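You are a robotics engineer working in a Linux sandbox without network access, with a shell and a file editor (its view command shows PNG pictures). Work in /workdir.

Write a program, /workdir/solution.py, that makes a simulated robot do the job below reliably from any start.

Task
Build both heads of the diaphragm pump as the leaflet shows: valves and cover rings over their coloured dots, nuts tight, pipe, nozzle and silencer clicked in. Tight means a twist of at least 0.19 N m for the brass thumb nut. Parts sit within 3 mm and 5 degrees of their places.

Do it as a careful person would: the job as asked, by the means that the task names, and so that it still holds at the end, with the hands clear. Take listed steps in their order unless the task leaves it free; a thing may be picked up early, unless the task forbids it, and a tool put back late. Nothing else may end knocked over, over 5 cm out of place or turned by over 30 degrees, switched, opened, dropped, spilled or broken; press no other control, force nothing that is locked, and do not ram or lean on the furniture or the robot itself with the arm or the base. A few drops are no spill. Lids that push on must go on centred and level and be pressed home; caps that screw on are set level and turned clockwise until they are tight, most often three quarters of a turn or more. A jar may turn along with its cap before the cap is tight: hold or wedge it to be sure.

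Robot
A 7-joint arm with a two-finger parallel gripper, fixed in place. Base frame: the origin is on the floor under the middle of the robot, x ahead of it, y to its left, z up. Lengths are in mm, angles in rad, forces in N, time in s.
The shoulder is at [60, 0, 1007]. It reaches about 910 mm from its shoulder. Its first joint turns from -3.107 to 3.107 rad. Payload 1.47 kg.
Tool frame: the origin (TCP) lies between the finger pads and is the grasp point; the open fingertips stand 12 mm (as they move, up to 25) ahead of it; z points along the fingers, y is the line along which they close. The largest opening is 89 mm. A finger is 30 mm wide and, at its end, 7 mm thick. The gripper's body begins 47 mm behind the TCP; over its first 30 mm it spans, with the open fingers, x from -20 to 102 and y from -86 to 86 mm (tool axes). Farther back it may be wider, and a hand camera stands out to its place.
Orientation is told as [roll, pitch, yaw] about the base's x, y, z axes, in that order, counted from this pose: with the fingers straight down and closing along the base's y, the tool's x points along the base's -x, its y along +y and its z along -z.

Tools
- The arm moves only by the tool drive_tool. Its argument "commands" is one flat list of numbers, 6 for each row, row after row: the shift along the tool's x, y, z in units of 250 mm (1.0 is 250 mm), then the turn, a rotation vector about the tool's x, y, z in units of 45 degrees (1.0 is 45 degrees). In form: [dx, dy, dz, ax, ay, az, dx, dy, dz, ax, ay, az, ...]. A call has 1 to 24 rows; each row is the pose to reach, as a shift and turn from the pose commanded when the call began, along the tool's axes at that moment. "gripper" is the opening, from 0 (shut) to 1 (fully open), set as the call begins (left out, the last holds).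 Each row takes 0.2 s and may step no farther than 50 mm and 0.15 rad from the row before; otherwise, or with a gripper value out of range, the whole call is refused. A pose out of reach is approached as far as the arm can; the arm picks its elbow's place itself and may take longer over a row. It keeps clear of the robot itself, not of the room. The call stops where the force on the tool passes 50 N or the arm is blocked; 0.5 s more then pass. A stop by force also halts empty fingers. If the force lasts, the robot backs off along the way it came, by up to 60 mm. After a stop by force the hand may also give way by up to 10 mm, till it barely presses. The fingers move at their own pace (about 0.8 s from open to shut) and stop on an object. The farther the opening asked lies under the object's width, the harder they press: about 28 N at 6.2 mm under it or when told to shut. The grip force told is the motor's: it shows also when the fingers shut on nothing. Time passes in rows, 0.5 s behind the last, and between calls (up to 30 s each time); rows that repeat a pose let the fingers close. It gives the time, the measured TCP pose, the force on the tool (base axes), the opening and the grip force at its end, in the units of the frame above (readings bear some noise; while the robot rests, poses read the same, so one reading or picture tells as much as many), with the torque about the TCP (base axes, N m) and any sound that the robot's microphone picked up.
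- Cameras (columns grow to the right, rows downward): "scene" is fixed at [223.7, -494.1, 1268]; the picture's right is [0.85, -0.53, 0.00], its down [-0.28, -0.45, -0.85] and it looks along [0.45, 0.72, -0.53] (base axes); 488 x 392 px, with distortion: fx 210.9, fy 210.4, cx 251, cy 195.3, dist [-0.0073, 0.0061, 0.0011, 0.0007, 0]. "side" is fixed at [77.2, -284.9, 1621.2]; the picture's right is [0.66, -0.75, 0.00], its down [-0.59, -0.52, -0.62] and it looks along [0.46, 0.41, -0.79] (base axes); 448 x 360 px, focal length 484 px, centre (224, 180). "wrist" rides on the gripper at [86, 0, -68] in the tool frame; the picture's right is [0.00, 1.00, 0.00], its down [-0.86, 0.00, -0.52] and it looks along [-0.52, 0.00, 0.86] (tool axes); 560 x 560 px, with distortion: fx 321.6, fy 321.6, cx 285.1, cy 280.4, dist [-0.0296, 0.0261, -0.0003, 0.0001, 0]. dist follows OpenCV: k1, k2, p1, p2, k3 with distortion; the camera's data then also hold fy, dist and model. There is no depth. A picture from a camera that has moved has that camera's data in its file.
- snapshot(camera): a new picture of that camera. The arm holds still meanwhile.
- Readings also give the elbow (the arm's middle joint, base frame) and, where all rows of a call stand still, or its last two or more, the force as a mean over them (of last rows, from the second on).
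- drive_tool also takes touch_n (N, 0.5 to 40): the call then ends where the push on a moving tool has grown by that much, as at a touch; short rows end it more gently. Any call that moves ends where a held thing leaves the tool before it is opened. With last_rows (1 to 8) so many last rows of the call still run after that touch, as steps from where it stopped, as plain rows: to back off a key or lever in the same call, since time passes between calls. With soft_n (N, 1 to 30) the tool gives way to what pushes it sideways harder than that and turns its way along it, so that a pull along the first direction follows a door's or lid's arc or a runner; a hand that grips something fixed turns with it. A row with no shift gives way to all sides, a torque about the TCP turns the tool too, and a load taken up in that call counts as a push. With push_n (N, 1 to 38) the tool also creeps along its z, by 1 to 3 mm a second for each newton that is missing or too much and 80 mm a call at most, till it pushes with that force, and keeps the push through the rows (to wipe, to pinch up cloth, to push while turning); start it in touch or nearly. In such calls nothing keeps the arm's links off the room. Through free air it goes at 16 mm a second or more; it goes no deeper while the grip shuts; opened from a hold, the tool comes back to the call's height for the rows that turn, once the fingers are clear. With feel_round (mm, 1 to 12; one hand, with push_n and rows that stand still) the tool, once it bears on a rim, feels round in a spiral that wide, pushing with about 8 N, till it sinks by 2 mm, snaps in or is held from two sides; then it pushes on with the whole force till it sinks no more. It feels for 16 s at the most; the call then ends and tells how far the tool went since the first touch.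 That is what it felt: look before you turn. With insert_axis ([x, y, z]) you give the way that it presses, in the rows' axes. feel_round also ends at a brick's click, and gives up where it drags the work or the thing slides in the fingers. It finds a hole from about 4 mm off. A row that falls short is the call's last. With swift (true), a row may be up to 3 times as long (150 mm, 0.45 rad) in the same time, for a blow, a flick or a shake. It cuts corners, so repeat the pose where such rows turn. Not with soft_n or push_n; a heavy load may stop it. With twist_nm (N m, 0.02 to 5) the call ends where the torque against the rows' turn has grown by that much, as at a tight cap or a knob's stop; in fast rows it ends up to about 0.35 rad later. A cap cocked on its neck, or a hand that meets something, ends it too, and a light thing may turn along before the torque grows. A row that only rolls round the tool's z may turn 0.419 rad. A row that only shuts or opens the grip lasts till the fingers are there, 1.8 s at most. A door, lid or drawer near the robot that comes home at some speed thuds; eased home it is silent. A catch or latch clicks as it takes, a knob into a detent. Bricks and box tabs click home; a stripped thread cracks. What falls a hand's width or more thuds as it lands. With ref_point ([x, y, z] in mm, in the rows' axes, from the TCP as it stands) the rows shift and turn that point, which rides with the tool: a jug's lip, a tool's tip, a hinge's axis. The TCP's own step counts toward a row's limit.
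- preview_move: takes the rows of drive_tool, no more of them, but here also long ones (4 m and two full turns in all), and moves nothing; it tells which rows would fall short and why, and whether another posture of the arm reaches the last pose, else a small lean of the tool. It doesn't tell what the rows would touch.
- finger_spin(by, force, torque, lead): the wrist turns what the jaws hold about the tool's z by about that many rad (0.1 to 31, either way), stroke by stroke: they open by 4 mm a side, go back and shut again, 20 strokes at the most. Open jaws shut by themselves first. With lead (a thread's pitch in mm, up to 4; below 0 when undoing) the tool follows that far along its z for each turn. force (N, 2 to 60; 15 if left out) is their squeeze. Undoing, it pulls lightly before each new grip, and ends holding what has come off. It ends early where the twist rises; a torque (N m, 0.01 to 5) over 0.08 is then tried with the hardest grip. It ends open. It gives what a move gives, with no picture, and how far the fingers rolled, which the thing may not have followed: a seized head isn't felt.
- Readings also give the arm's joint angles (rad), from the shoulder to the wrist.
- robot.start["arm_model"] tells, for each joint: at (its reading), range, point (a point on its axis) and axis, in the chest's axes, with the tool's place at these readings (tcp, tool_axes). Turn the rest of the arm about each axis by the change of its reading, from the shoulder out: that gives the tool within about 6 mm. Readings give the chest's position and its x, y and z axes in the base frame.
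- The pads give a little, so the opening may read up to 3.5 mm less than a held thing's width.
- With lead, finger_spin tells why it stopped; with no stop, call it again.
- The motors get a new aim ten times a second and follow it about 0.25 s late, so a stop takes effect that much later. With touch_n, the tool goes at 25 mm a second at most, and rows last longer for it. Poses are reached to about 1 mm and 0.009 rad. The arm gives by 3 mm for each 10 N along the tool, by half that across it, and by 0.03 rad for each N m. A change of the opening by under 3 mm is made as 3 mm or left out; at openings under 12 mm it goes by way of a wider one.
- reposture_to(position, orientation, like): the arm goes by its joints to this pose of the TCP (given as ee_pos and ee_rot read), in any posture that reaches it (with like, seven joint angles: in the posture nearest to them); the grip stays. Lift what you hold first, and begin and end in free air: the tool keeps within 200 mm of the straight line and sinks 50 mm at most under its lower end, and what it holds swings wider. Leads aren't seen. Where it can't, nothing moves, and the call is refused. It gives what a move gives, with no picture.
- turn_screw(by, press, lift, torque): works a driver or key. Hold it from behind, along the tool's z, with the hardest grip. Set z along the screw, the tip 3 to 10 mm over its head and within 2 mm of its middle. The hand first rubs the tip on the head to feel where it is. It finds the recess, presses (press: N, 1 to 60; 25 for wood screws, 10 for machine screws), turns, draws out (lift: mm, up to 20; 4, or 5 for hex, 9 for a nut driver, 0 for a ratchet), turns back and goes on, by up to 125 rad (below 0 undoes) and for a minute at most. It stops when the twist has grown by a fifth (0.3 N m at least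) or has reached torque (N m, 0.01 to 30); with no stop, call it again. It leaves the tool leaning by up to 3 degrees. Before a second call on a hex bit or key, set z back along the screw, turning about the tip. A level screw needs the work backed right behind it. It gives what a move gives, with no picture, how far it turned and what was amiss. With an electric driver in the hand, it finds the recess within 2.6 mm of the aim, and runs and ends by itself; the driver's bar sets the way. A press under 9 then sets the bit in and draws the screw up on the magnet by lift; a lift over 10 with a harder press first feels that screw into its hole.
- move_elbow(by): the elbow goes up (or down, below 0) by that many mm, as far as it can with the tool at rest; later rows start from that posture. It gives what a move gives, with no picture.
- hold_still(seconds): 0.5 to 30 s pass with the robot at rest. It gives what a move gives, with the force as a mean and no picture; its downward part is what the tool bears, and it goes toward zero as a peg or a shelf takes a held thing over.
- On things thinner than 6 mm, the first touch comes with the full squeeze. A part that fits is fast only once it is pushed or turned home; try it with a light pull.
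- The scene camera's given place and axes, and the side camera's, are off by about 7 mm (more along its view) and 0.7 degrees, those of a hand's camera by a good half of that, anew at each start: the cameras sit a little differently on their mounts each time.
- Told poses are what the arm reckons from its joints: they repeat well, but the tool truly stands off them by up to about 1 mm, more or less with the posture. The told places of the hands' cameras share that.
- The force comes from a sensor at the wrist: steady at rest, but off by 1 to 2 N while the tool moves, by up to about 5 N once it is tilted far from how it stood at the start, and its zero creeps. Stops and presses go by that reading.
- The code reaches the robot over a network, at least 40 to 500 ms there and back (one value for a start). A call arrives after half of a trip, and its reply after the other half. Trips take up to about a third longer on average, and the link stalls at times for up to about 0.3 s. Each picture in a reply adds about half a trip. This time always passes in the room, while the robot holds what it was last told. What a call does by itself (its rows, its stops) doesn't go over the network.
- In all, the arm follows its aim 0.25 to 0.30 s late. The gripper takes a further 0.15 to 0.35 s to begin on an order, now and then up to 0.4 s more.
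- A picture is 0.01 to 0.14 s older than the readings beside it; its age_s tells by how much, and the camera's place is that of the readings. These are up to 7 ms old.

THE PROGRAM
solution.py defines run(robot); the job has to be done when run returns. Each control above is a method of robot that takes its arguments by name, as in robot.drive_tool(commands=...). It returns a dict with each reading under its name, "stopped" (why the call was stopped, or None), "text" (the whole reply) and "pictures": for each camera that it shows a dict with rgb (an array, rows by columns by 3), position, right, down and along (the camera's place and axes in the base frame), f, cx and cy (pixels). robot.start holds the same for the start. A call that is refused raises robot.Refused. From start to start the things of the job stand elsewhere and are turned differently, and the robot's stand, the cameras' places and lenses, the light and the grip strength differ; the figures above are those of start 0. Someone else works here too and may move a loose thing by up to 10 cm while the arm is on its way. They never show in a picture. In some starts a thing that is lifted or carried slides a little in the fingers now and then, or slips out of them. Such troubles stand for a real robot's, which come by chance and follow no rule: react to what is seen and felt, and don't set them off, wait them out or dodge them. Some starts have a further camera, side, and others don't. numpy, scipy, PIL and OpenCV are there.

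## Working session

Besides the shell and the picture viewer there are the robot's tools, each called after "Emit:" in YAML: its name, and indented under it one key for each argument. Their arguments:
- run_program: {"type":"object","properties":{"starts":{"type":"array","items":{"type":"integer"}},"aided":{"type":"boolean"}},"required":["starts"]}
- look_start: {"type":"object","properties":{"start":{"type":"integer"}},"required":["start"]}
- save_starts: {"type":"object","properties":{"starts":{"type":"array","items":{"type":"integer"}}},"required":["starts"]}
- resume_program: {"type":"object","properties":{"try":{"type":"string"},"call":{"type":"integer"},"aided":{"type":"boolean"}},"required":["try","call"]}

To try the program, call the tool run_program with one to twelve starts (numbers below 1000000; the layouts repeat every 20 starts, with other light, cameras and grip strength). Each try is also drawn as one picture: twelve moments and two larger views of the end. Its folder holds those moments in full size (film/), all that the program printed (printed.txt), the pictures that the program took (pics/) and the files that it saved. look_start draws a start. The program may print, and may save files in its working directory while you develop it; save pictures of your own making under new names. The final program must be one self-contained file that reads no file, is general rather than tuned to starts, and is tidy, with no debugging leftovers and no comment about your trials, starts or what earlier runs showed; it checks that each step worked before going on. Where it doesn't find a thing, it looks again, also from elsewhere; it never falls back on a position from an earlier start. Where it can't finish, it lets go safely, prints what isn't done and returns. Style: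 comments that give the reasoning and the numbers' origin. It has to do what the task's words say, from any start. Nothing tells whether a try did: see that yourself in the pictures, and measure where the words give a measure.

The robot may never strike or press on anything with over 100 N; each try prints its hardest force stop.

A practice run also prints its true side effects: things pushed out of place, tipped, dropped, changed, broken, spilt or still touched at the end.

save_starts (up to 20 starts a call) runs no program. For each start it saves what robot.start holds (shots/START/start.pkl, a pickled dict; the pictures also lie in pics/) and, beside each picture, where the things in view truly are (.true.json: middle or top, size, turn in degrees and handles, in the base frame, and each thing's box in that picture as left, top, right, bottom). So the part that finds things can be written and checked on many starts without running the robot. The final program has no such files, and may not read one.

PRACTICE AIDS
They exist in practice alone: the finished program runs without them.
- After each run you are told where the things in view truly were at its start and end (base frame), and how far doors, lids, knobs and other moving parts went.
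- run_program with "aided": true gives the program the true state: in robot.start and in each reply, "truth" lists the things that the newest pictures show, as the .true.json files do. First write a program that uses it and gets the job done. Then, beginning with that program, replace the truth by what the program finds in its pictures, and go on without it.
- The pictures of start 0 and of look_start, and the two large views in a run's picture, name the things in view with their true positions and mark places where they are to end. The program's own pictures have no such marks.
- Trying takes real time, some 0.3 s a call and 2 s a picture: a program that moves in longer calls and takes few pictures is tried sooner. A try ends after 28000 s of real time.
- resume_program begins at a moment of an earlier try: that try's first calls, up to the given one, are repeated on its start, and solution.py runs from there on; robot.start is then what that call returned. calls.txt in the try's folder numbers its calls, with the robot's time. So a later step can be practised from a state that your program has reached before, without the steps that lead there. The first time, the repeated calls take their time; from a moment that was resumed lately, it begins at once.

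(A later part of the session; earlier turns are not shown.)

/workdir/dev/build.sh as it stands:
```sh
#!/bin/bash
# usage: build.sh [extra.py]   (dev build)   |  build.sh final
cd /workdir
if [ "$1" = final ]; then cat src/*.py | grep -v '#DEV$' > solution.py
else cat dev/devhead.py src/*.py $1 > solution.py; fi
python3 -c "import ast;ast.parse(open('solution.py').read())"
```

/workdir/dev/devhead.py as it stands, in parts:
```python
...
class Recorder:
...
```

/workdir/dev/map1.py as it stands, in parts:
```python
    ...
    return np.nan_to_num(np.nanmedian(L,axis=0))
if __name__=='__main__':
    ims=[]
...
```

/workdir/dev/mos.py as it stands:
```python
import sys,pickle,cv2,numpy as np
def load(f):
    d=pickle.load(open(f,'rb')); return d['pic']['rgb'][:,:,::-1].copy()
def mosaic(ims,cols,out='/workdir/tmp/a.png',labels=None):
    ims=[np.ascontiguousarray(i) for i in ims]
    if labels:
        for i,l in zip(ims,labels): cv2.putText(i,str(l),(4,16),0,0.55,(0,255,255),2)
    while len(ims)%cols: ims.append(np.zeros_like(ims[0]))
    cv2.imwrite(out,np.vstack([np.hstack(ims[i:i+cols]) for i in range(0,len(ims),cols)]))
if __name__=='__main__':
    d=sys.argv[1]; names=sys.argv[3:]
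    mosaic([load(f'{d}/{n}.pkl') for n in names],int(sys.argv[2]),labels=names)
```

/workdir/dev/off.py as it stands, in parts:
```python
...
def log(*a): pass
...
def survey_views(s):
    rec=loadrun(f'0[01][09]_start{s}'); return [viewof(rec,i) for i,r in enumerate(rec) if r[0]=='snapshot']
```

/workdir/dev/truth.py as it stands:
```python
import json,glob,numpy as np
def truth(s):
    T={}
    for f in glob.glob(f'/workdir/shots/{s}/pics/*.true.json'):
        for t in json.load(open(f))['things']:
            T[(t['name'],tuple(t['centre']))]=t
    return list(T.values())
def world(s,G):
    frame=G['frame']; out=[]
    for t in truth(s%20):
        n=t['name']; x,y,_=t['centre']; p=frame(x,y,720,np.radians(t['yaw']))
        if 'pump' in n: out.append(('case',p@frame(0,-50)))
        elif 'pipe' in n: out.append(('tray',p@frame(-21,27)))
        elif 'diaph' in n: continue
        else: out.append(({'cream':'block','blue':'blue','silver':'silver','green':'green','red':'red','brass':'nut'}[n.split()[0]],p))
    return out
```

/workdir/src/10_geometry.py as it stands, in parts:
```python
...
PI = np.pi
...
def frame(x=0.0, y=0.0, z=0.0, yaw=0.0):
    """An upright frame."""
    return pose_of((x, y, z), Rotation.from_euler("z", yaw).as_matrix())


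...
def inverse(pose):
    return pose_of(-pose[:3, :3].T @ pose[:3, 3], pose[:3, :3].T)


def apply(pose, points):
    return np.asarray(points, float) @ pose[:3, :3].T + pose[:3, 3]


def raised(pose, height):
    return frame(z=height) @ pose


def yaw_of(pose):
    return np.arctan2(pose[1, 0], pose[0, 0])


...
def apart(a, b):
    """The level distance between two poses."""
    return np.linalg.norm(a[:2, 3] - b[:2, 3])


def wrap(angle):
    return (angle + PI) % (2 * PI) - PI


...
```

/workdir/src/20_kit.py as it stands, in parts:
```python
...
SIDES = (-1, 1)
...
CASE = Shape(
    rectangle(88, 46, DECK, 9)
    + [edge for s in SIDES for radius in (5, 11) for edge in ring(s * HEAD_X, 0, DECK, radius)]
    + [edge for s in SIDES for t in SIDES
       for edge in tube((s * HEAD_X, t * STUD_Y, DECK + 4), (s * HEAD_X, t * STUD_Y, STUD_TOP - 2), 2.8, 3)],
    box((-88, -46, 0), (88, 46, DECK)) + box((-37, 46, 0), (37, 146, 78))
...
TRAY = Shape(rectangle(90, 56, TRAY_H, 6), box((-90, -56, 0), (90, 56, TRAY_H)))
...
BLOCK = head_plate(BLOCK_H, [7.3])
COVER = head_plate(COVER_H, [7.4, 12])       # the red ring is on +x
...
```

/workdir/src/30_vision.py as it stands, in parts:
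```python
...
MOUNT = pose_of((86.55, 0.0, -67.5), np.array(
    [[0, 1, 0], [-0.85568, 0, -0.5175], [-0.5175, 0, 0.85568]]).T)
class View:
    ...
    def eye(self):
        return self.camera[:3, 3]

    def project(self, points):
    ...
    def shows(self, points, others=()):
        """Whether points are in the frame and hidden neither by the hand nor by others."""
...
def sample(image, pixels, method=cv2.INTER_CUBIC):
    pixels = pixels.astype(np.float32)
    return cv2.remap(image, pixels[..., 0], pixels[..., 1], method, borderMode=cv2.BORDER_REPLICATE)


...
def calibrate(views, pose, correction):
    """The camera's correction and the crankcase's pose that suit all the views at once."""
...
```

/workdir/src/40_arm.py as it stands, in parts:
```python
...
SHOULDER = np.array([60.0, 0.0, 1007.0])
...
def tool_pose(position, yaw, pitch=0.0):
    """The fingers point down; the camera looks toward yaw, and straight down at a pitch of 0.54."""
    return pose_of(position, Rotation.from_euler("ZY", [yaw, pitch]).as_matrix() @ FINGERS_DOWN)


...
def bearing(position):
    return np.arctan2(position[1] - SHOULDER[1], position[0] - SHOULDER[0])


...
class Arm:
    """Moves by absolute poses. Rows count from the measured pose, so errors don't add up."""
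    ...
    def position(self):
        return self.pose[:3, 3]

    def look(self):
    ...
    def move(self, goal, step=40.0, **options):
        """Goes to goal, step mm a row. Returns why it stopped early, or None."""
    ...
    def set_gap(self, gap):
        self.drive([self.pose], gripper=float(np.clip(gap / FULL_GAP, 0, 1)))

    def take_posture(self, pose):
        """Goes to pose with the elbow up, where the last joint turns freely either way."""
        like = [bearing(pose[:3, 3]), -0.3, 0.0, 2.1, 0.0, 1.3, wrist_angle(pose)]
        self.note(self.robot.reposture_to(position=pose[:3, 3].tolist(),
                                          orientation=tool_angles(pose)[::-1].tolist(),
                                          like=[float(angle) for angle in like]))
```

View /workdir/tmp/a.png

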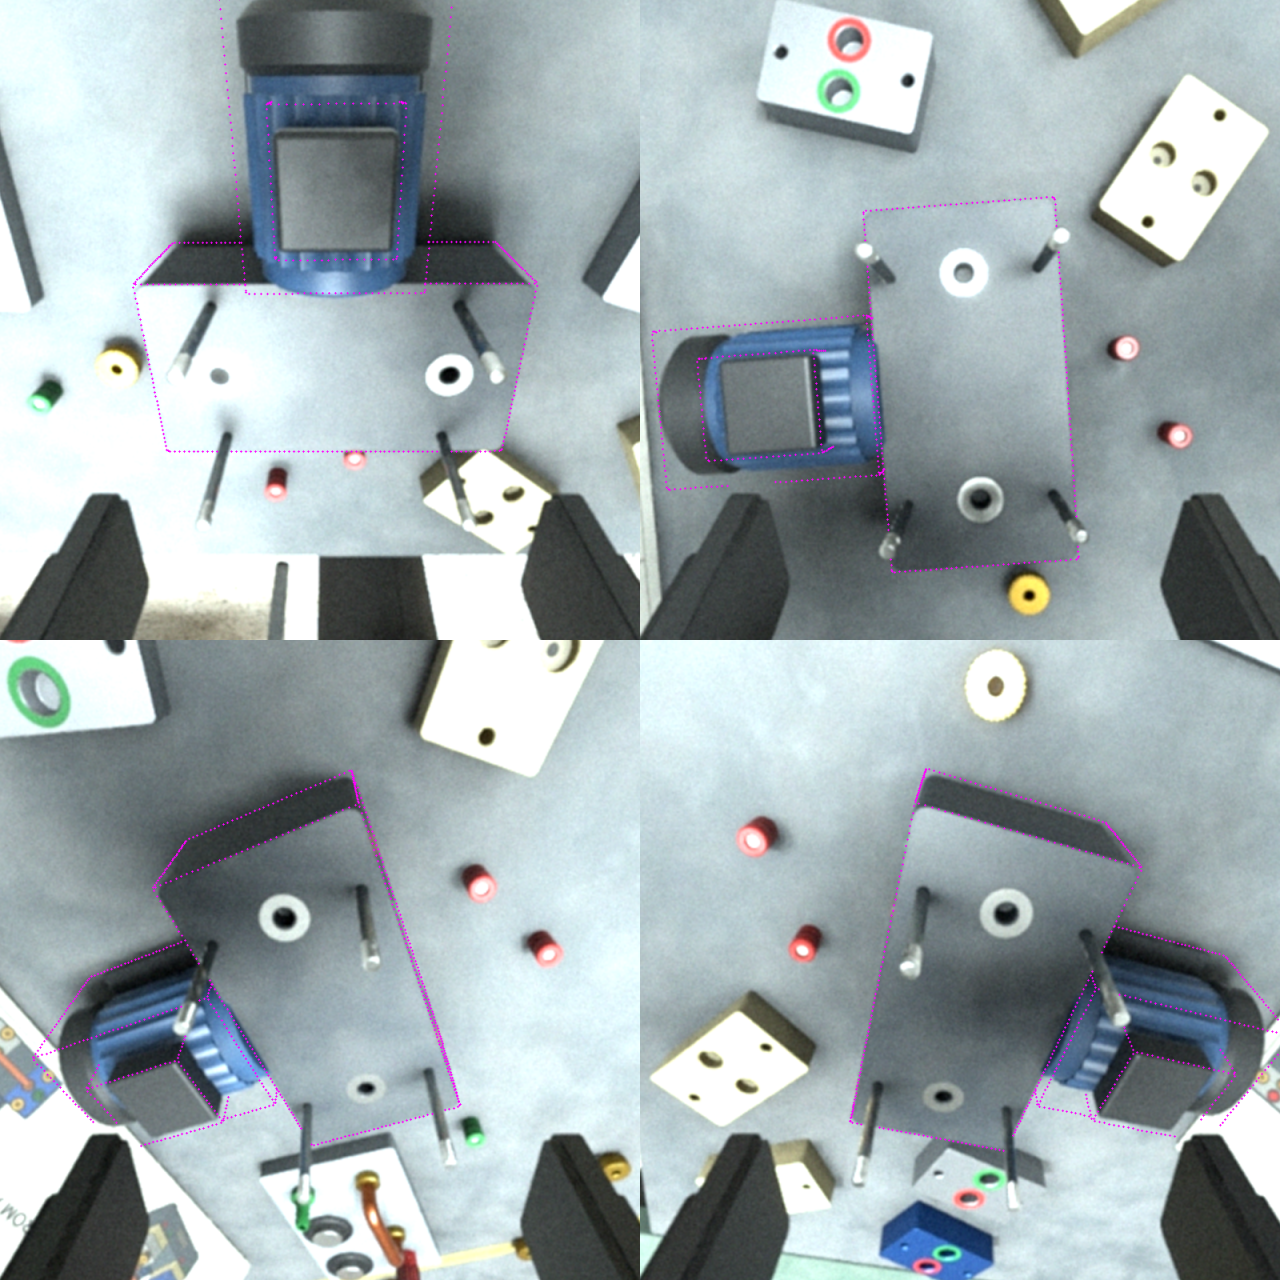

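```bash
cd /workdir && cat > dev/det.py <<'EOF'
from off import *
from truth import *
import warnings,time; warnings.simplefilter('ignore')
def patch(x0,y0,x1,y1,c): return lambda x,y:((x>=x0)&(x<=x1)&(y>=y0)&(y<=y1),c)
def spot(cx,cy,r,c): return lambda x,y:(np.hypot(x-cx,y-cy)<=r,c)
def cover(c): return [patch(-28,-44,28,44,c),spot(-14,0,12,(80,135,100)),spot(14,0,12,(165,90,95))]+[spot(s*14,0,7.5,tuple(.7*np.array(c))) for s in SIDES]
K=dict(
 case=(68,4,(-104,-62,104,160),2*PI,[patch(-88,-46,88,46,(87,87,90)),patch(-36,46,36,122,(48,62,82)),patch(-36,122,36,146,(50,50,52)),patch(-22,68,22,112,(70,72,76))]+[spot(s*55,0,11,(115,115,115)) for s in SIDES]),
 tray=(22,4,(-98,-64,98,64),2*PI,[patch(-90,-56,90,56,(122,123,123))]+[p for x in(-62,2) for p in(spot(x,28,23,(55,54,54)),spot(x,28,13,(134,131,126)))]+[spot(62,28,10,(44,77,49)),spot(-62,-27,11,(66,36,36)),patch(-26,-34,68,-20,(125,85,55))]),
 block=(24,3,(-36,-52,36,52),PI,[patch(-28,-44,28,44,(180,169,144))]+[spot(s*14,0,7.5,(113,105,88)) for s in SIDES]),
 blue=(28,3,(-36,-52,36,52),2*PI,cover((46,78,129))),
 silver=(28,3,(-36,-52,36,52),2*PI,cover((148,147,146))),
 nut=(13,1.5,(-20,-20,20,20),0,[spot(0,0,12.5,(152,125,67)),spot(0,0,3.5,(90,75,45))]),
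 green=(14,1.5,(-15,-15,15,15),0,[spot(0,0,7.5,(65,112,75))]),
 red=(14,1.5,(-15,-15,15,15),0,[spot(0,0,7.5,(140,72,70))]),
 leaf=(10,5,(-235,-30,235,50),2*PI,[patch(-208,0,208,50,(150,147,138))]))
def ref(V):
    px=np.concatenate([np.log(v.rgb[:400:6,::6].reshape(-1,3)+8) for v in V]); m=np.median(px,0)
    for _ in range(4):
        d=px-m; d=np.linalg.norm(d-0.8*d.mean(1,keepdims=True),axis=1); m=np.median(px[d<np.percentile(d,30)],0)
    return m
WC=2.0
def feat(t):
    l=t.mean(-1); return np.stack([l,WC*(t[...,0]-t[...,2])*.41,WC*(t[...,1]-l)*.71],-1).astype(np.float32)
LOW=np.array([100.,-560]); HIGH=np.array([1000.,740])
def lmap(V,r,z,cell):
    X,Y=np.meshgrid(*[np.arange(LOW[i],HIGH[i],cell) for i in(0,1)]); P=np.stack([X,Y,0*X+z],-1)
    L=[]; k=max(1,int(10/cell))
    for v in V:
        u=v.project(P); im=np.log(sample(cv2.GaussianBlur(v.rgb,(0,0),.25*cell),u,cv2.INTER_LINEAR)+8)-r
        ok=v.shows(P[::k,::k].reshape(-1,3)).reshape(P[::k,::k].shape[:2]); ok=cv2.resize(cv2.erode(ok.astype('uint8'),np.ones((3,3))),X.shape[::-1],interpolation=0)>0
        im[~ok|(u[...,1]>470)]=np.nan; L.append(im)
    L=np.sort(np.array(L,np.float32),0); n=np.sum(~np.isnan(L),0,keepdims=True)
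    return feat(np.nan_to_num((np.take_along_axis(L,np.maximum(n-1,0)//2,0)+np.take_along_axis(L,np.minimum(n//2,len(V)-1),0))[0]/2))
def scores(F,cell,win,period,paint):
    R=int(np.hypot(max(-win[0],win[2]),max(-win[1],win[3]))/cell)+1
    g=(np.arange(-R*3-1,R*3+2))*cell/3; X,Y=np.meshgrid(g,g)
    best=np.full(F.shape[:2],-1.,np.float32); yaws=np.zeros_like(best); E=(F**2).sum(-1); n=2*R+1
    cor=lambda a,k: cv2.filter2D(a,-1,k,borderType=cv2.BORDER_CONSTANT)
    for yaw in np.arange(0,period,2.0/R) if period else [0.]:
        x,y=X*np.cos(yaw)+Y*np.sin(yaw),Y*np.cos(yaw)-X*np.sin(yaw); T=np.full(X.shape+(3,),100.)
        for p in paint: m,c=p(x,y); T[m]=c
        M=((x>=win[0])&(x<=win[2])&(y>=win[1])&(y<=win[3])) if period else np.hypot(x,y)<=win[2]
        T=feat(np.log(cv2.resize(T,(n,n),interpolation=cv2.INTER_AREA)/100)); M=cv2.resize(M.astype(np.float32),(n,n),interpolation=cv2.INTER_AREA)
        T[...,0]-=(T[...,0]*M).sum()/M.sum()
        s=2*sum(cor(F[...,i],T[...,i]*M) for i in range(3))/(cor(E,M)-cor(F[...,0],M)**2/M.sum()+(T**2*M[...,None]).sum())
        yaws[s>best]=yaw; best=np.maximum(best,s)
    return best,yaws
def peaks(best,yaws,cell,n,sep):
    out=[]; best=best.copy()
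    for _ in range(n):
        j,i=np.unravel_index(best.argmax(),best.shape); out.append((best[j,i],frame(*(LOW+cell*np.array([i,j])),720,yaws[j,i]))); cv2.circle(best,(int(i),int(j)),int(sep/cell),-1,-1)
    return out
if __name__=='__main__':
  for s in map(int,sys.argv[1:]):
    V=survey_views(s); r=ref(V); W=world(s,globals()); t0=time.time(); line_=''
    for n,(z,cell,win,period,paint) in K.items():
        b,y=scores(lmap(V,r,720+z,cell),cell,win,period,paint)
        if not period:
            for m,p in W:
                if m in('case','tray','block','blue','silver'):
                    w=K[m][2]; cv2.fillConvexPoly(b,((apply(p,[[w[0]+8,w[1]+8,0],[w[2]-8,w[1]+8,0],[w[2]-8,w[3]-8,0],[w[0]+8,w[3]-8,0]])[:,:2]-LOW)/cell).astype(np.int32),-1)
        tr=[p for m,p in W if m==n]; P=peaks(b,y,cell,max(len(tr),1)+1,40 if period else 20); line_+=f' {n[:3]}:'
        for sc,p in P:
            t=min(tr,key=lambda t:apart(t,p)) if tr else None
            if t is not None and apart(t,p)<15:
                e=np.degrees(abs(wrap((yaw_of(t)-yaw_of(p))*2*PI/period))*period/2/PI) if period else 0
                line_+=f'{sc*100:.0f}'+(f'!{e:.0f}d' if e>6 else '')+(f'!{apart(t,p):.0f}mm' if apart(t,p)>7 else '')+' '
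            else: line_+=f'({sc*100:.0f})'+(f'{p[0,3]:.0f},{p[1,3]:.0f},{np.degrees(wrap(yaw_of(p))):.0f}' if n=='leaf' and sc==P[0][0] else '')+' '
    print(s,line_,f'{time.time()-t0:.0f}s',flush=True)
EOF
cd dev && (python3 det.py 20 21 22 23 24 25 26 27 28 29 > ../tmp/d1.txt & python3 det.py 30 31 32 33 34 35 36 37 38 39 > ../tmp/d2.txt; wait; cat ../tmp/d1.txt ../tmp/d2.txt); python3 -c "
import json,glob
for s in range(20):
    for f in glob.glob(f'/workdir/shots/{s}/pics/*.true.json'):
        n=[t for t in json.load(open(f))['things'] if 'leaf' in t['name']]
        if n: print(s,n[0]); break
" | head -3
```

```text
20  cas:(50) (48)  tra:73 (44)  blo:86 82 (65)  blu:91 (54)  sil:80 (55)  nut:87 84 80 (80) 78  gre:64 (51) (49)  red:72 70 (69)  lea:(85)345,530,91 (82)  16s
21  cas:56!13mm (51)  tra:75 (42)  blo:78 (70) 61  blu:83 (54)  sil:69 (51)  nut:87 82 81 (72) (69)  gre:58!7mm (47) (46)  red:(66) (66) (66)  lea:(85)250,530,91 (82)  17s
22  cas:50!13mm (48)  tra:80 (45)  blo:86 86 (64)  blu:88!7mm (54)  sil:74!8mm (55)  nut:81 80 (72) 72 (72)  gre:55!11mm (51) (50)  red:(71) (69) (69)  lea:(87)300,530,91 (82)  16s
23  cas:(47) (47)  tra:67 (39)  blo:83 81!8mm (64)  blu:78!11mm (53)  sil:69 (58)  nut:86 85 80 (75) (74)  gre:66 60 (53)  red:75 74 (70)  lea:(84)295,530,91 (81)  17s
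24  cas:(53) (49)  tra:69 (39)  blo:85 (67) (66)  blu:83 (53)  sil:71 (56)  nut:90 88 81 (76) (74)  gre:(63) (52) 51  red:70 (67) (66)  lea:(87)100,465,-91 (85)  17s
25  cas:(48) (46)  tra:73!7mm (42)  blo:91 81 (70)  blu:90 (54)  sil:80!7mm (58)  nut:92 87!10mm 83!7mm 80 (74)  gre:56 (51) (47)  red:(71) (71) (70)  lea:(84)340,530,91 (81)  17s
26  cas:(53) (50)  tra:78!7mm (42)  blo:89 88 (71)  blu:89 (54)  sil:75 (57)  nut:92 91 88 86 (74)  gre:(46) (45) (45)  red:(73) (73) (71)  lea:(85)350,530,91 (81)  19s
27  cas:(46) (44)  tra:70 (40)  blo:82 80 (68)  blu:85 (49)  sil:71 (56)  nut:92 91 90 81 (79)  gre:61 (51) (46)  red:69 (66) 65  lea:(86)345,530,91 (85)  17s
28  cas:(51) (47)  tra:73!7mm (38)  blo:88 86 (68)  blu:89 (54)  sil:70 (59)  nut:92 84 79 79 (76)  gre:76 (50) 50  red:83 73 (68)  lea:(85)300,530,91 (83)  17s
29  cas:(43) (43)  tra:73 (45)  blo:(66) (59) (55)  blu:87 (53)  sil:72 (43)  nut:90 78 (73) (72) (72)  gre:(53) (47) 47!13mm  red:69 (68) (67)  lea:(84)995,-165,91 (84)  17s
30  cas:(48) (47)  tra:80 (44)  blo:85 83 (65)  blu:88 (52)  sil:68 (55)  nut:91 90 81!9mm (73) (73)  gre:55!11mm 51!9mm (51)  red:80 (68) (68)  lea:(83)100,490,-91 (83)  16s
31  cas:54!14mm (51)  tra:76 (41)  blo:87 85 (68)  blu:85 (54)  sil:78 (63)  nut:89 87 80 79 (74)  gre:(48) 47 (47)  red:(72) (71) (70)  lea:(84)100,490,-89 (81)  17s
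32  cas:(51) (48)  tra:79 (43)  blo:89 83 (73)  blu:89 (55)  sil:77 (54)  nut:92 82 81 78 (75)  gre:67 (46) (46)  red:80 75 (69)  lea:(83)345,530,91 (82)  17s
33  cas:(49) (47)  tra:78 (46)  blo:86 84 (65)  blu:88 (54)  sil:77 (59)  nut:88 86 84 82 (71)  gre:(47) (46) 44!8mm  red:(71) (71) (70)  lea:(90)300,530,91 (82)  17s
34  cas:(52) (51)  tra:77!7mm (45)  blo:89!8mm 85!8mm (68)  blu:90 (54)  sil:75!8mm (59)  nut:91 85 80 (73) (72)  gre:(48) (46) (45)  red:(71) (70) (69)  lea:(89)295,530,91 (86)  17s
35  cas:(56) (52)  tra:73 (44)  blo:89 85 (70)  blu:87 (55)  sil:76 (57)  nut:90 87 82 79 (74)  gre:58 51 (46)  red:80 (66) (66)  lea:(84)345,530,91 (81)  17s
36  cas:(48) (46)  tra:77!9mm (44)  blo:91!9mm 89 (69)  blu:85!7mm (56)  sil:81!7mm (57)  nut:90!7mm 89!8mm 83!8mm 80!8mm (75)  gre:(46) 45 45!9mm  red:(73) (71) (71)  lea:(84)100,490,-89 (82)  19s
37  cas:(53) (51)  tra:78 (44)  blo:86 80 (65)  blu:87 (54)  sil:78 (66)  nut:87 82 79 (73) 73  gre:50 (49) 48  red:(72) (71) (71)  lea:(90)345,530,91 (82)  17s
38  cas:53!8d!14mm (52)  tra:76 (44)  blo:90 89 (63)  blu:83 (56)  sil:75 (57)  nut:86 83 78 (75) 75  gre:76 51 (47)  red:79 (67) (67)  lea:(83)345,-560,0 (80)  17s
39  cas:(53) (50)  tra:80 (45)  blo:89 87 (69)  blu:88 (54)  sil:75 (58)  nut:90 89 83 80 (72)  gre:48 (46) (46)  red:78 (67) (67)  lea:(85)100,490,-89 (84)  17s
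```

```bash
cd /workdir/dev && cat > tmp1.py <<'EOF'
from det import *
def unfeat(F):
    l,a,b=F[...,0],F[...,1]/WC/.41,F[...,2]/WC/.71; g=l+b; rb=3*l-g
    return np.clip(np.exp(np.stack([(rb-a)/2,g,(rb+a)/2],-1))*110,0,255).astype('uint8')
ims=[];sm=[]
for s in (20,21,23,26,29,33,34,38):
    V=survey_views(s); r=ref(V); W=world(s,globals())
    F=unfeat(lmap(V,r,788,2)); p=[p for m,p in W if m=='case'][0]
    g=np.linspace(-170,170,200); X,Y=np.meshgrid(g,-g+50); P=apply(p,np.stack([X,Y,0*X],-1))
    ims.append(sample(F,(P[...,:2]-LOW)/2))
    F=unfeat(lmap(V,r,734,1.5))
    L=[]
    for m,p in sorted(W,key=lambda a:a[0]):
        if m in('green','red'):
            g=np.linspace(-25,25,100); X,Y=np.meshgrid(g,g); L.append(sample(F,(np.stack([X,Y],-1)+p[:2,3]-LOW)/1.5))
    sm.append(np.vstack([np.hstack(L[:2]),np.hstack(L[2:])]))
mosaic(ims+sm,8)
EOF
python3 tmp1.py
```

```text
(no output)
```

View /workdir/tmp/a.png

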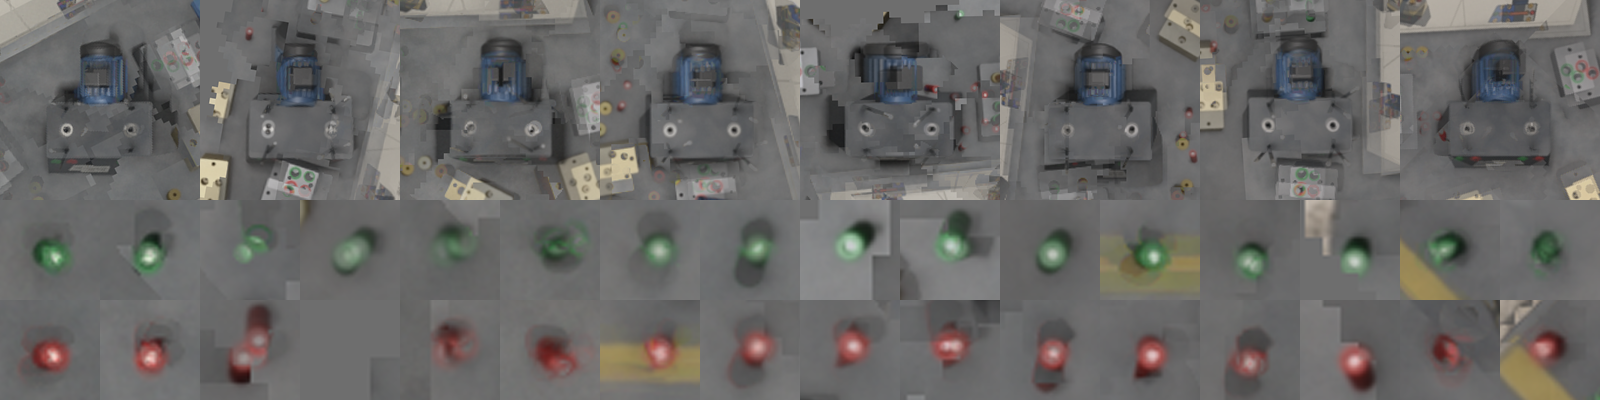

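```bash
cd /workdir && cat > src/35_finding.py <<'EOF'


# ---------------------------------------------------------------------------
# Finding things: colour patterns matched with a top view made of several pictures
# ---------------------------------------------------------------------------

MAP_LOW, MAP_HIGH = np.array([-100.0, -700.0]), np.array([1000.0, 800.0])


def shade_and_hue(tones, shade_weight):
    """Log colours as brightness and two hues, which the light changes far less."""
    shade = tones.mean(axis=-1)
    return np.stack([shade_weight * shade, 0.8 * (tones[..., 0] - tones[..., 2]),
                     1.4 * (tones[..., 1] - shade)], axis=-1).astype(np.float32)


def bench_tone(views):
    """The log colour of the bench: the commonest one above the fingers, found by mean shift."""
    tones = np.concatenate([np.log(view.rgb[:400:6, ::6].reshape(-1, 3) + 8) for view in views])
    mode = np.median(tones, axis=0)
    for _ in range(4):
        distance = np.linalg.norm(shade_and_hue(tones - mode, 0.3), axis=1)
        mode = np.median(tones[distance < np.percentile(distance, 30)], axis=0)
    return mode


def top_view(views, z, cell):
    """Log colours over the bench's on a level grid at z.

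    Only what lies at that height shows alike in all the pictures, so their
    median keeps it and blurs the rest.
    """
    x, y = np.meshgrid(*(np.arange(low, high, cell) for low, high in zip(MAP_LOW, MAP_HIGH)))
    grid = np.stack([x, y, np.full_like(x, z)], axis=-1)
    coarse = grid[::int(8 / cell), ::int(8 / cell)]
    layers = []
    for view in views:
        pixels = cv2.resize(view.project(coarse), x.shape[::-1]) if 0 else view.project(grid)
        seen = view.shows(coarse.reshape(-1, 3)).reshape(coarse.shape[:2]).astype(np.uint8)
        seen = cv2.resize(cv2.erode(seen, np.ones((3, 3))), x.shape[::-1], interpolation=cv2.INTER_NEAREST)
        layer = np.log(sample(cv2.GaussianBlur(view.rgb, (0, 0), cell / 4), pixels, cv2.INTER_LINEAR) + 8)
        layer[(seen == 0) | (pixels[..., 1] > 470)] = np.nan
        layers.append(layer)
    layers = np.sort(layers, axis=0)
    count = np.maximum(np.sum(~np.isnan(layers), axis=0, keepdims=True), 1)
    median = sum(np.take_along_axis(layers, middle, 0)[0] for middle in ((count - 1) // 2, count // 2)) / 2
    return np.nan_to_num(median - bench_tone(views))


def match_pattern(views, pattern, bench):
    """For each cell of the top view, the pattern's best score (1 is perfect) and its yaw there.

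    The score is Dice's, 2 a.b / (a.a + b.b), over the pattern and a border of
    bench round it; the mean brightness is left out.
    """
    cell = pattern.cell
    seen = shade_and_hue(top_view(views, bench + pattern.height, cell), pattern.shade_weight)
    energy = np.sum(seen ** 2, axis=-1)
    half = int((pattern.radius + pattern.border) / cell) + 1
    fine = np.arange(-3 * half - 1, 3 * half + 2) * cell / 3
    x, y = np.meshgrid(fine, fine)
    best, yaws = np.full(energy.shape, -1, np.float32), np.zeros(energy.shape)

    def shrunk(image):
        return cv2.resize(image.astype(np.float32), (2 * half + 1,) * 2, interpolation=cv2.INTER_AREA)

    def summed(image, kernel):
        return cv2.filter2D(image, -1, kernel, borderType=cv2.BORDER_CONSTANT)

    # One step of yaw moves the pattern's farthest corner by two cells.
    for yaw in np.arange(0, pattern.period or 0.01, 2 / half):
        colours, window = pattern.paint(x * np.cos(yaw) + y * np.sin(yaw), y * np.cos(yaw) - x * np.sin(yaw))
        wanted, window = shade_and_hue(np.log(shrunk(colours) / 100), pattern.shade_weight), shrunk(window)
        wanted[..., 0] -= np.average(wanted[..., 0], weights=window)
        common = sum(summed(seen[..., i], wanted[..., i] * window) for i in range(3))
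        score = 2 * common / (summed(energy, window) - summed(seen[..., 0], window) ** 2 / window.sum()
                              + np.sum(wanted ** 2 * window[..., None]))
        yaws[score > best] = yaw
        best = np.maximum(best, score)
    return best, yaws


def candidates(views, pattern, bench, least):
    """Scores and poses of the places that look like the pattern, the best first."""
    scores, yaws = match_pattern(views, pattern, bench)
    size = 2 * int(min(pattern.radius, 25) / pattern.cell) + 1
    rows, columns = np.nonzero((scores > least) & (scores == cv2.dilate(scores, np.ones((size, size)))))
    found = [(scores[row, column], frame(*MAP_LOW + pattern.cell * np.array([column, row]), bench, yaws[row, column]))
             for row, column in zip(rows, columns)]
    return sorted(found, key=lambda item: -item[0])
EOF
cat > dev/det.py <<'EOF'
from off import *
from truth import *
import warnings,time; warnings.simplefilter('ignore')
def patch(x,y,hx,hy,c): return (x,y,hx,hy,0,c)
def spot(x,y,r,c): return (x,y,0,0,r,c)
class Pattern:
    def __init__(self, height, cell, period, patches, shade_weight=1.0, border=8):
        self.height, self.cell, self.period, self.patches = height, cell, period, patches
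        self.shade_weight, self.border = shade_weight, border
        self.radius = max(np.hypot(abs(x) + half_x, abs(y) + half_y) + radius for x, y, half_x, half_y, radius, _ in patches)
    def paint(self, x, y):
        colours, window = np.full(x.shape + (3,), 100.0), np.zeros(x.shape, bool)
        for middle_x, middle_y, half_x, half_y, radius, colour in self.patches:
            distance = np.hypot(np.maximum(abs(x - middle_x) - half_x, 0), np.maximum(abs(y - middle_y) - half_y, 0))
            colours[distance <= radius] = colour
            window |= distance <= radius + self.border
        return colours, window
def cover(c): return [patch(0,0,28,44,c),spot(-14,0,12,(80,135,100)),spot(14,0,12,(165,90,95))]+[spot(s*14,0,7.5,tuple(.7*np.array(c))) for s in SIDES]
K=dict(
 case=Pattern(68,4,2*PI,[patch(0,0,88,46,(90,90,93)),patch(0,84,34,38,(52,68,90)),patch(0,133,30,11,(55,55,57)),patch(0,90,18,18,(68,72,78))]+[spot(s*55,0,11,(120,120,120)) for s in SIDES],.6,3),
 tray=Pattern(22,4,2*PI,[patch(0,0,90,56,(122,123,123))]+[p for x in(-62,2) for p in(spot(x,28,23,(55,54,54)),spot(x,28,13,(134,131,126)))]+[spot(62,28,10,(44,77,49)),spot(-62,-27,11,(66,36,36)),patch(21,-27,47,7,(125,85,55))]),
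 block=Pattern(24,3,PI,[patch(0,0,28,44,(180,169,144))]+[spot(s*14,0,7.5,(113,105,88)) for s in SIDES]),
 blue=Pattern(28,3,2*PI,cover((46,78,129))),
 silver=Pattern(28,3,2*PI,cover((148,147,146))),
 nut=Pattern(13,2,0,[spot(0,0,12.5,(152,125,67)),spot(0,0,3.5,(90,75,45))],.5),
 green=Pattern(15,2,0,[spot(0,0,7.5,(70,118,80))],.15),
 red=Pattern(15,2,0,[spot(0,0,7.5,(140,75,72))],.15),
 leaf=Pattern(10,5,2*PI,[patch(0,20,208,20,(150,147,138)),patch(0,-8,208,8,(100,100,100))]+[patch(s*220,8,12,24,(100,100,100)) for s in SIDES],1,0))
SH=dict(case=CASE,tray=TRAY,block=BLOCK,blue=COVER,silver=COVER)
def calib(V,case):
    corr,case,sh=calibrate(V,case,np.eye(4))
    return case,sh
if __name__=='__main__':
  for s in map(int,sys.argv[1:]):
    V=survey_views(s); W=world(s,globals()); t0=time.time(); line_=''
    for n,pat in K.items():
        P=candidates(V,pat,720,.2); period=pat.period
        if not period: P=[(sc,p) for sc,p in P if min(SH[m].distance(apply(inverse(q),p[None,:3,3]+[0,0,5]))[0] for m,q in W if m in SH)>5]
        if n=='leaf': P=[(sc,p) for sc,p in P if np.cos(yaw_of(p)+PI/2-bearing(p[:3,3]))>.5]
        tr=[p for m,p in W if m==n]; P=P[:max(len(tr),1)+1]; line_+=f' {n[:3]}:'
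        for sc,p in P:
            t=min(tr,key=lambda t:apart(t,p)) if tr else None
            if t is not None and apart(t,p)<15:
                e=np.degrees(abs(wrap((yaw_of(t)-yaw_of(p))*2*PI/period))*period/2/PI) if period else 0
                line_+=f'{sc*100:.0f}'+(f'!{e:.0f}d' if e>6 else '')+(f'!{apart(t,p):.0f}mm' if apart(t,p)>7 else '')+' '
            else: line_+=f'({sc*100:.0f})'+(f'{p[0,3]:.0f},{p[1,3]:.0f},{np.degrees(wrap(yaw_of(p))):.0f}' if n=='leaf' and sc==P[0][0] else '')+' '
        if n=='case':
            c,sh=calib(V,P[0][1]); line_+=f'cal {sh:.2f} {(c-tr[0])[:3,3].round()}'
    print(s,line_,f'{time.time()-t0:.0f}s',flush=True)
EOF
cd dev && (python3 det.py 20 21 22 23 24 25 26 27 28 29 > ../tmp/d1.txt & python3 det.py 30 31 32 33 34 35 36 37 38 39 > ../tmp/d2.txt; wait; cat ../tmp/d1.txt ../tmp/d2.txt)
```

```text
20  cas:(68) 66 cal 0.07 [ 157. -276.    5.] tra:72!9mm (42)  blo:86!9mm 81 (67)  blu:90!12mm (50)  sil:81!9mm (54)  nut:93 92 87!11mm 84 (76)  gre:83!11mm 72 (52)  red:88 (84) 84!11mm  lea:(61)740,140,-89 (53)  22s
21  cas:73 (69) cal 0.88 [-0. -1. -9.] tra:76 (40)  blo:82 70 (66)  blu:83 (40)  sil:69 (53)  nut:93 91 89 (71) (70)  gre:76 61 (53)  red:(74) (74) (71)  lea:(80)940,210,-89 (62)  22s
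22  cas:72 (68) cal 0.88 [ 1. -1. -3.] tra:77 (45)  blo:87 87 (65)  blu:88 (50)  sil:77 (56)  nut:91 91 84 82 (74)  gre:77 (57) (51)  red:83 77 (75)  lea:(56)100,-290,-163 (56)  20s
23  cas:66 (65) cal 0.81 [-1.  1. 10.] tra:70 (40)  blo:84 80 (64)  blu:78 (43)  sil:71 (57)  nut:90 90 83 82 (76)  gre:88 79 (51)  red:89 79 (75)  lea:(55)715,90,-89 (52)  19s
24  cas:70 (68) cal 0.86 [0. 0. 2.] tra:74 (41)  blo:85 70 (68)  blu:83 (47)  sil:68 (55)  nut:94 92 90 (77) (75)  gre:76 71 (65)  red:80 (75) (74)  lea:(58)640,-5,-87 (51)  19s
25  cas:71 (65) cal 0.83 [-1. -0. -4.] tra:75 (42)  blo:92 83 (68)  blu:91 (50)  sil:81 (60)  nut:94 92 92 85 (76)  gre:80 78 (53)  red:88 87 (81)  lea:(56)860,130,-126 (56)  19s
26  cas:(69) (67) cal 0.06 [  96. -153.    4.] tra:60!11mm (41)  blo:85!13mm 79!13mm (69)  blu:84!10mm (38)  sil:70!14mm (54)  nut:88!14mm 85!11mm (76) (75) (74)  gre:52 (51) (51)  red:(83) (82) (72)  lea:(55)745,-60,-77 (53)  19s
27  cas:(70) 67 cal 0.07 [  78. -247.    2.] tra:69 (39)  blo:79!7mm 75 (60)  blu:86!7mm (51)  sil:71!9mm (53)  nut:92!9mm 92 85!8mm 83 (80)  gre:83!11mm 78 (51)  red:83!8mm (80) (79)  lea:(54)210,285,17 (54)  21s
28  cas:(71) (71) cal 0.05 [ 124. -174.   -1.] tra:62 (36)  blo:89 81 (61)  blu:87 (47)  sil:63 (59)  nut:91 86 86 83 (76)  gre:80 62 (51)  red:83 (75) (74)  lea:(57)695,35,-80 (51)  21s
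29  cas:(66) 66 cal 0.06 [ 104. -236.    0.] tra:(67) (39)  blo:(64) (55) (53)  blu:(85) (40)  sil:(57) (49)  nut:(91) (87) (86) (75) (74)  gre:(77) (70) (70)  red:(81) (78) (76)  lea:(79)875,-275,-89 (67)  19s
30  cas:72 (71) cal 0.94 [ 1.  1. -5.] tra:79 (44)  blo:86 82 (65)  blu:89 (48)  sil:73 (55)  nut:94 94 86 79 (74)  gre:77 69 (51)  red:81 (71) (71)  lea:(52)715,-10,-82 (52)  22s
31  cas:72 (70) cal 0.88 [-1.  0. -2.] tra:72 (39)  blo:87 85 (67)  blu:86 (43)  sil:74 (63)  nut:93 93 88 85 (76)  gre:80 76 (50)  red:85 82 (72)  lea:(61)205,295,20 (55)  22s
32  cas:72!9mm (68) cal 0.84 [-0. -0.  0.] tra:78 (45)  blo:89 82 (70)  blu:90 (49)  sil:78 (54)  nut:94 90 88 83 (76)  gre:79 (52) (51)  red:88 83 (74)  lea:(55)760,70,-94 (51)  20s
33  cas:70 (63) cal 0.94 [ 0.  1. -4.] tra:76 (47)  blo:86 84 (68)  blu:87 (52)  sil:77 (57)  nut:93 92 92 89 (72)  gre:68 (51) (50)  red:88 81 (74)  lea:(56)165,275,17 (56)  19s
34  cas:(67) 67!7mm cal 0.03 [ 185. -231.  -60.] tra:73!9mm (44)  blo:86!8mm 86!8mm (64)  blu:89!10mm (51)  sil:73!9mm (58)  nut:91!9mm 87!8mm 86!7mm (76) (74)  gre:73!8mm (51) (50)  red:(84) 80!14mm 76!9mm  lea:(53)100,-280,-160 (52)  18s
35  cas:(72) 71 cal 0.15 [102.  76.   4.] tra:73!8mm (41)  blo:87!8mm 83!9mm (67)  blu:86 (45)  sil:72!9mm (57)  nut:94 91!8mm 88 88!9mm (76)  gre:79!7mm 60 (50)  red:88 (74) (74)  lea:(54)750,-185,-94 (53)  20s
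36  cas:67 (65) cal 0.88 [-1. -0. -2.] tra:71 (43)  blo:88 87 (71)  blu:82 (43)  sil:82 (57)  nut:93 93 90 81 (78)  gre:82 52 (51)  red:85 79 (71)  lea:(59)810,-40,-87 (59)  19s
37  cas:73 (67) cal 0.93 [ 1.  2. -3.] tra:73 (42)  blo:85 80 (66)  blu:85 (53)  sil:77 (65)  nut:91 86 85 82 (74)  gre:80 77 (52)  red:80 (78) (74)  lea:(56)195,285,17 (54)  20s
38  cas:76 (70) cal 0.89 [ 1. -1.  6.] tra:76 (45)  blo:90 88 (66)  blu:83 (49)  sil:78 (56)  nut:93 92 83 80 (77)  gre:90 78 (50)  red:87 76 (67)  lea:(59)735,455,-43 (56)  21s
39  cas:72 (68) cal 0.92 [ 1. -0. -2.] tra:75 (44)  blo:86 85 (66)  blu:87 (48)  sil:76 (57)  nut:93 93 91 90 (76)  gre:81 80 (50)  red:90 84 (72)  lea:(53)190,280,15 (53)  19s
```

```bash
cd /workdir && cat > dev/t3.py <<'EOF'

def overhead(reach,angle,turn):
    T=tool_pose((0,0,0),angle+PI-turn,0.54)
    T[:3,3]=np.array([SHOULDER[0]+reach*np.cos(angle),reach*np.sin(angle),1190])-(T@MOUNT)[:3,3]
    return T
def run(robot):
    robot=Recorder(robot); a=Arm(robot)
    a.move(raised(a.pose,1100-a.position[2]))
    P=[overhead(r,np.radians(b),t) for r,b,t in((400,62,1.3),(310,22,1.3),(310,-12,-1.3),(400,-42,-1.3),(610,-28,0),(610,-3,0),(610,22,0),(610,47,0))]
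    a.take_posture(P[0]); a.set_gap(0)
    for T in P:
        try: a.move(T)
        except Trouble as e: log(e)
        a.look(); log(a.reply['joint angles'],a.reply['clock'])
EOF
mv src/35_finding.py tmp/ && dev/build.sh dev/t3.py; mv tmp/35_finding.py src/
```

```text
(no output)
```

Emit:
run_program:
  starts: [49,41,58,56]

```text
start 49: the program ran to its end; ended at 33 s after 19 calls; force stops 0; side effects: none; picture: runs/015_start49/film.png
truly, at the start (base frame, mm): pump crankcase middle [450.0, 65.0, 784.0], turned 89.0 degrees; black diaphragm middle [458.0, 385.0, 736.0], turned -87.0 degrees; cream valve block middle [283.0, -10.0, 732.0], turned 53.0 degrees; green check valve middle [286.0, 191.0, 730.0], turned 18.0 degrees; red check valve middle [511.0, 200.0, 730.0], turned -144.0 degrees; blue head cover middle [542.0, -174.0, 734.0], turned -97.0 degrees; black diaphragm middle [462.0, 321.0, 736.0], turned -87.0 degrees; cream valve block middle [243.0, 110.0, 732.0], turned 6.0 degrees; green check valve middle [325.0, 343.0, 730.0], turned -146.0 degrees; red check valve middle [445.0, 180.0, 730.0], turned 170.0 degrees; silver head cover middle [392.0, -111.0, 734.0], turned -88.0 degrees; brass thumb nut middle [533.0, 418.0, 727.0], turned -87.0 degrees; brass thumb nut middle [282.0, 368.0, 727.0], turned 124.0 degrees; brass thumb nut middle [222.0, 296.0, 727.0], turned -154.0 degrees; brass thumb nut middle [243.0, 511.0, 727.0], turned -167.0 degrees; copper bridge pipe middle [408.0, 299.0, 751.0], turned -87.0 degrees
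truly, at the end (base frame, mm): pump crankcase middle [450.0, 65.0, 784.0], turned 89.0 degrees; black diaphragm middle [458.0, 385.0, 736.0], turned -87.0 degrees; cream valve block middle [283.0, -10.0, 732.0], turned 53.0 degrees; green check valve middle [286.0, 191.0, 730.0], turned 18.0 degrees; red check valve middle [511.0, 200.0, 730.0], turned -144.0 degrees; blue head cover middle [542.0, -174.0, 734.0], turned -97.0 degrees; black diaphragm middle [462.0, 321.0, 736.0], turned -87.0 degrees; cream valve block middle [243.0, 110.0, 732.0], turned 6.0 degrees; green check valve middle [325.0, 343.0, 730.0], turned -146.0 degrees; red check valve middle [445.0, 180.0, 730.0], turned 170.0 degrees; silver head cover middle [392.0, -111.0, 734.0], turned -88.0 degrees; brass thumb nut middle [533.0, 418.0, 727.0], turned -87.0 degrees; brass thumb nut middle [282.0, 368.0, 727.0], turned 124.0 degrees; brass thumb nut middle [222.0, 296.0, 727.0], turned -154.0 degrees; brass thumb nut middle [243.0, 511.0, 727.0], turned -167.0 degrees; copper bridge pipe middle [408.0, 299.0, 751.0], turned -87.0 degrees

start 41: the program ran to its end; ended at 37 s after 19 calls; force stops 0; side effects: none; picture: runs/015_start41/film.png
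truly, at the start (base frame, mm): pump crankcase middle [461.0, -58.0, 784.0], turned 10.0 degrees; black diaphragm middle [528.0, 257.0, 736.0], turned -90.0 degrees; cream valve block middle [323.0, -260.0, 732.0], turned 5.0 degrees; green check valve middle [405.0, 187.0, 730.0], turned -120.0 degrees; red check valve middle [351.0, 87.0, 730.0], turned -10.0 degrees; blue head cover middle [492.0, -326.0, 734.0], turned -111.0 degrees; black diaphragm middle [528.0, 193.0, 736.0], turned -90.0 degrees; cream valve block middle [304.0, -88.0, 732.0], turned 178.0 degrees; green check valve middle [337.0, 188.0, 730.0], turned 90.0 degrees; red check valve middle [287.0, -8.0, 730.0], turned -11.0 degrees; silver head cover middle [477.0, -224.0, 734.0], turned -97.0 degrees; brass thumb nut middle [654.0, 244.0, 727.0], turned 161.0 degrees; brass thumb nut middle [608.0, 150.0, 727.0], turned -106.0 degrees; brass thumb nut middle [401.0, 251.0, 727.0], turned -159.0 degrees; brass thumb nut middle [297.0, 168.0, 727.0], turned -117.0 degrees; copper bridge pipe middle [473.0, 174.0, 751.0], turned -90.0 degrees
truly, at the end (base frame, mm): pump crankcase middle [461.0, -58.0, 784.0], turned 10.0 degrees; black diaphragm middle [528.0, 257.0, 736.0], turned -90.0 degrees; cream valve block middle [323.0, -260.0, 732.0], turned 5.0 degrees; green check valve middle [405.0, 187.0, 730.0], turned -120.0 degrees; red check valve middle [351.0, 87.0, 730.0], turned -10.0 degrees; blue head cover middle [492.0, -326.0, 734.0], turned -111.0 degrees; black diaphragm middle [528.0, 193.0, 736.0], turned -90.0 degrees; cream valve block middle [304.0, -88.0, 732.0], turned 178.0 degrees; green check valve middle [337.0, 188.0, 730.0], turned 90.0 degrees; red check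 valve middle [287.0, -8.0, 730.0], turned -11.0 degrees; silver head cover middle [477.0, -224.0, 734.0], turned -97.0 degrees; brass thumb nut middle [654.0, 244.0, 727.0], turned 161.0 degrees; brass thumb nut middle [608.0, 150.0, 727.0], turned -106.0 degrees; brass thumb nut middle [401.0, 251.0, 727.0], turned -159.0 degrees; brass thumb nut middle [297.0, 168.0, 727.0], turned -117.0 degrees; copper bridge pipe middle [473.0, 174.0, 751.0], turned -90.0 degrees

start 58: the program ran to its end; ended at 30 s after 19 calls; force stops 0; side effects: none; picture: runs/015_start58/film.png
truly, at the start (base frame, mm): pump crankcase middle [671.0, 311.0, 784.0], turned -46.0 degrees; black diaphragm middle [474.0, 555.0, 736.0], turned -45.0 degrees; cream valve block middle [664.0, 83.0, 732.0], turned -23.0 degrees; green check valve middle [277.0, 439.0, 730.0], turned 127.0 degrees; red check valve middle [577.0, 379.0, 730.0], turned 68.0 degrees; blue head cover middle [794.0, 38.0, 734.0], turned -45.0 degrees; black diaphragm middle [520.0, 510.0, 736.0], turned -45.0 degrees; cream valve block middle [504.0, 222.0, 732.0], turned 61.0 degrees; green check valve middle [431.0, 286.0, 730.0], turned -118.0 degrees; red check valve middle [243.0, 412.0, 730.0], turned -53.0 degrees; silver head cover middle [816.0, 255.0, 734.0], turned -32.0 degrees; brass thumb nut middle [408.0, 346.0, 727.0], turned -57.0 degrees; brass thumb nut middle [292.0, 485.0, 727.0], turned -41.0 degrees; brass thumb nut middle [644.0, 484.0, 727.0], turned -81.0 degrees; brass thumb nut middle [384.0, 567.0, 727.0], turned -122.0 degrees; copper bridge pipe middle [494.0, 457.0, 751.0], turned -45.0 degrees
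truly, at the end (base frame, mm): pump crankcase middle [671.0, 311.0, 784.0], turned -46.0 degrees; black diaphragm middle [474.0, 555.0, 736.0], turned -45.0 degrees; cream valve block middle [664.0, 83.0, 732.0], turned -23.0 degrees; green check valve middle [277.0, 439.0, 730.0], turned 127.0 degrees; red check valve middle [577.0, 379.0, 730.0], turned 68.0 degrees; blue head cover middle [794.0, 38.0, 734.0], turned -45.0 degrees; black diaphragm middle [520.0, 510.0, 736.0], turned -45.0 degrees; cream valve block middle [504.0, 222.0, 732.0], turned 61.0 degrees; green check valve middle [431.0, 286.0, 730.0], turned -118.0 degrees; red check valve middle [243.0, 412.0, 730.0], turned -53.0 degrees; silver head cover middle [816.0, 255.0, 734.0], turned -32.0 degrees; brass thumb nut middle [408.0, 346.0, 727.0], turned -57.0 degrees; brass thumb nut middle [292.0, 485.0, 727.0], turned -41.0 degrees; brass thumb nut middle [644.0, 484.0, 727.0], turned -81.0 degrees; brass thumb nut middle [384.0, 567.0, 727.0], turned -122.0 degrees; copper bridge pipe middle [494.0, 457.0, 751.0], turned -45.0 degrees

start 56: the program ran to its end; ended at 28 s after 19 calls; force stops 0; side effects: none; picture: runs/015_start56/film.png
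truly, at the start (base frame, mm): pump crankcase middle [552.0, 10.0, 784.0], turned 162.0 degrees; black diaphragm middle [678.0, 307.0, 736.0], turned -90.0 degrees; cream valve block middle [466.0, -158.0, 732.0], turned -86.0 degrees; green check valve middle [595.0, 371.0, 730.0], turned -6.0 degrees; red check valve middle [483.0, 223.0, 730.0], turned -96.0 degrees; blue head cover middle [552.0, -282.0, 734.0], turned -101.0 degrees; black diaphragm middle [678.0, 243.0, 736.0], turned -90.0 degrees; cream valve block middle [745.0, -68.0, 732.0], turned -16.0 degrees; green check valve middle [528.0, 224.0, 730.0], turned 109.0 degrees; red check valve middle [412.0, 170.0, 730.0], turned -71.0 degrees; silver head cover middle [669.0, -189.0, 734.0], turned -88.0 degrees; brass thumb nut middle [837.0, 309.0, 727.0], turned -78.0 degrees; brass thumb nut middle [751.0, 370.0, 727.0], turned 140.0 degrees; brass thumb nut middle [487.0, 354.0, 727.0], turned 37.0 degrees; brass thumb nut middle [740.0, 20.0, 727.0], turned -180.0 degrees; copper bridge pipe middle [623.0, 224.0, 751.0], turned -90.0 degrees
truly, at the end (base frame, mm): pump crankcase middle [552.0, 10.0, 784.0], turned 162.0 degrees; black diaphragm middle [678.0, 307.0, 736.0], turned -90.0 degrees; cream valve block middle [466.0, -158.0, 732.0], turned -86.0 degrees; green check valve middle [595.0, 371.0, 730.0], turned -6.0 degrees; red check valve middle [483.0, 223.0, 730.0], turned -96.0 degrees; blue head cover middle [552.0, -282.0, 734.0], turned -101.0 degrees; black diaphragm middle [678.0, 243.0, 736.0], turned -90.0 degrees; cream valve block middle [745.0, -68.0, 732.0], turned -16.0 degrees; green check valve middle [528.0, 224.0, 730.0], turned 109.0 degrees; red check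 valve middle [412.0, 170.0, 730.0], turned -71.0 degrees; silver head cover middle [669.0, -189.0, 734.0], turned -88.0 degrees; brass thumb nut middle [837.0, 309.0, 727.0], turned -78.0 degrees; brass thumb nut middle [751.0, 370.0, 727.0], turned 140.0 degrees; brass thumb nut middle [487.0, 354.0, 727.0], turned 37.0 degrees; brass thumb nut middle [740.0, 20.0, 727.0], turned -180.0 degrees; copper bridge pipe middle [623.0, 224.0, 751.0], turned -90.0 degrees
```

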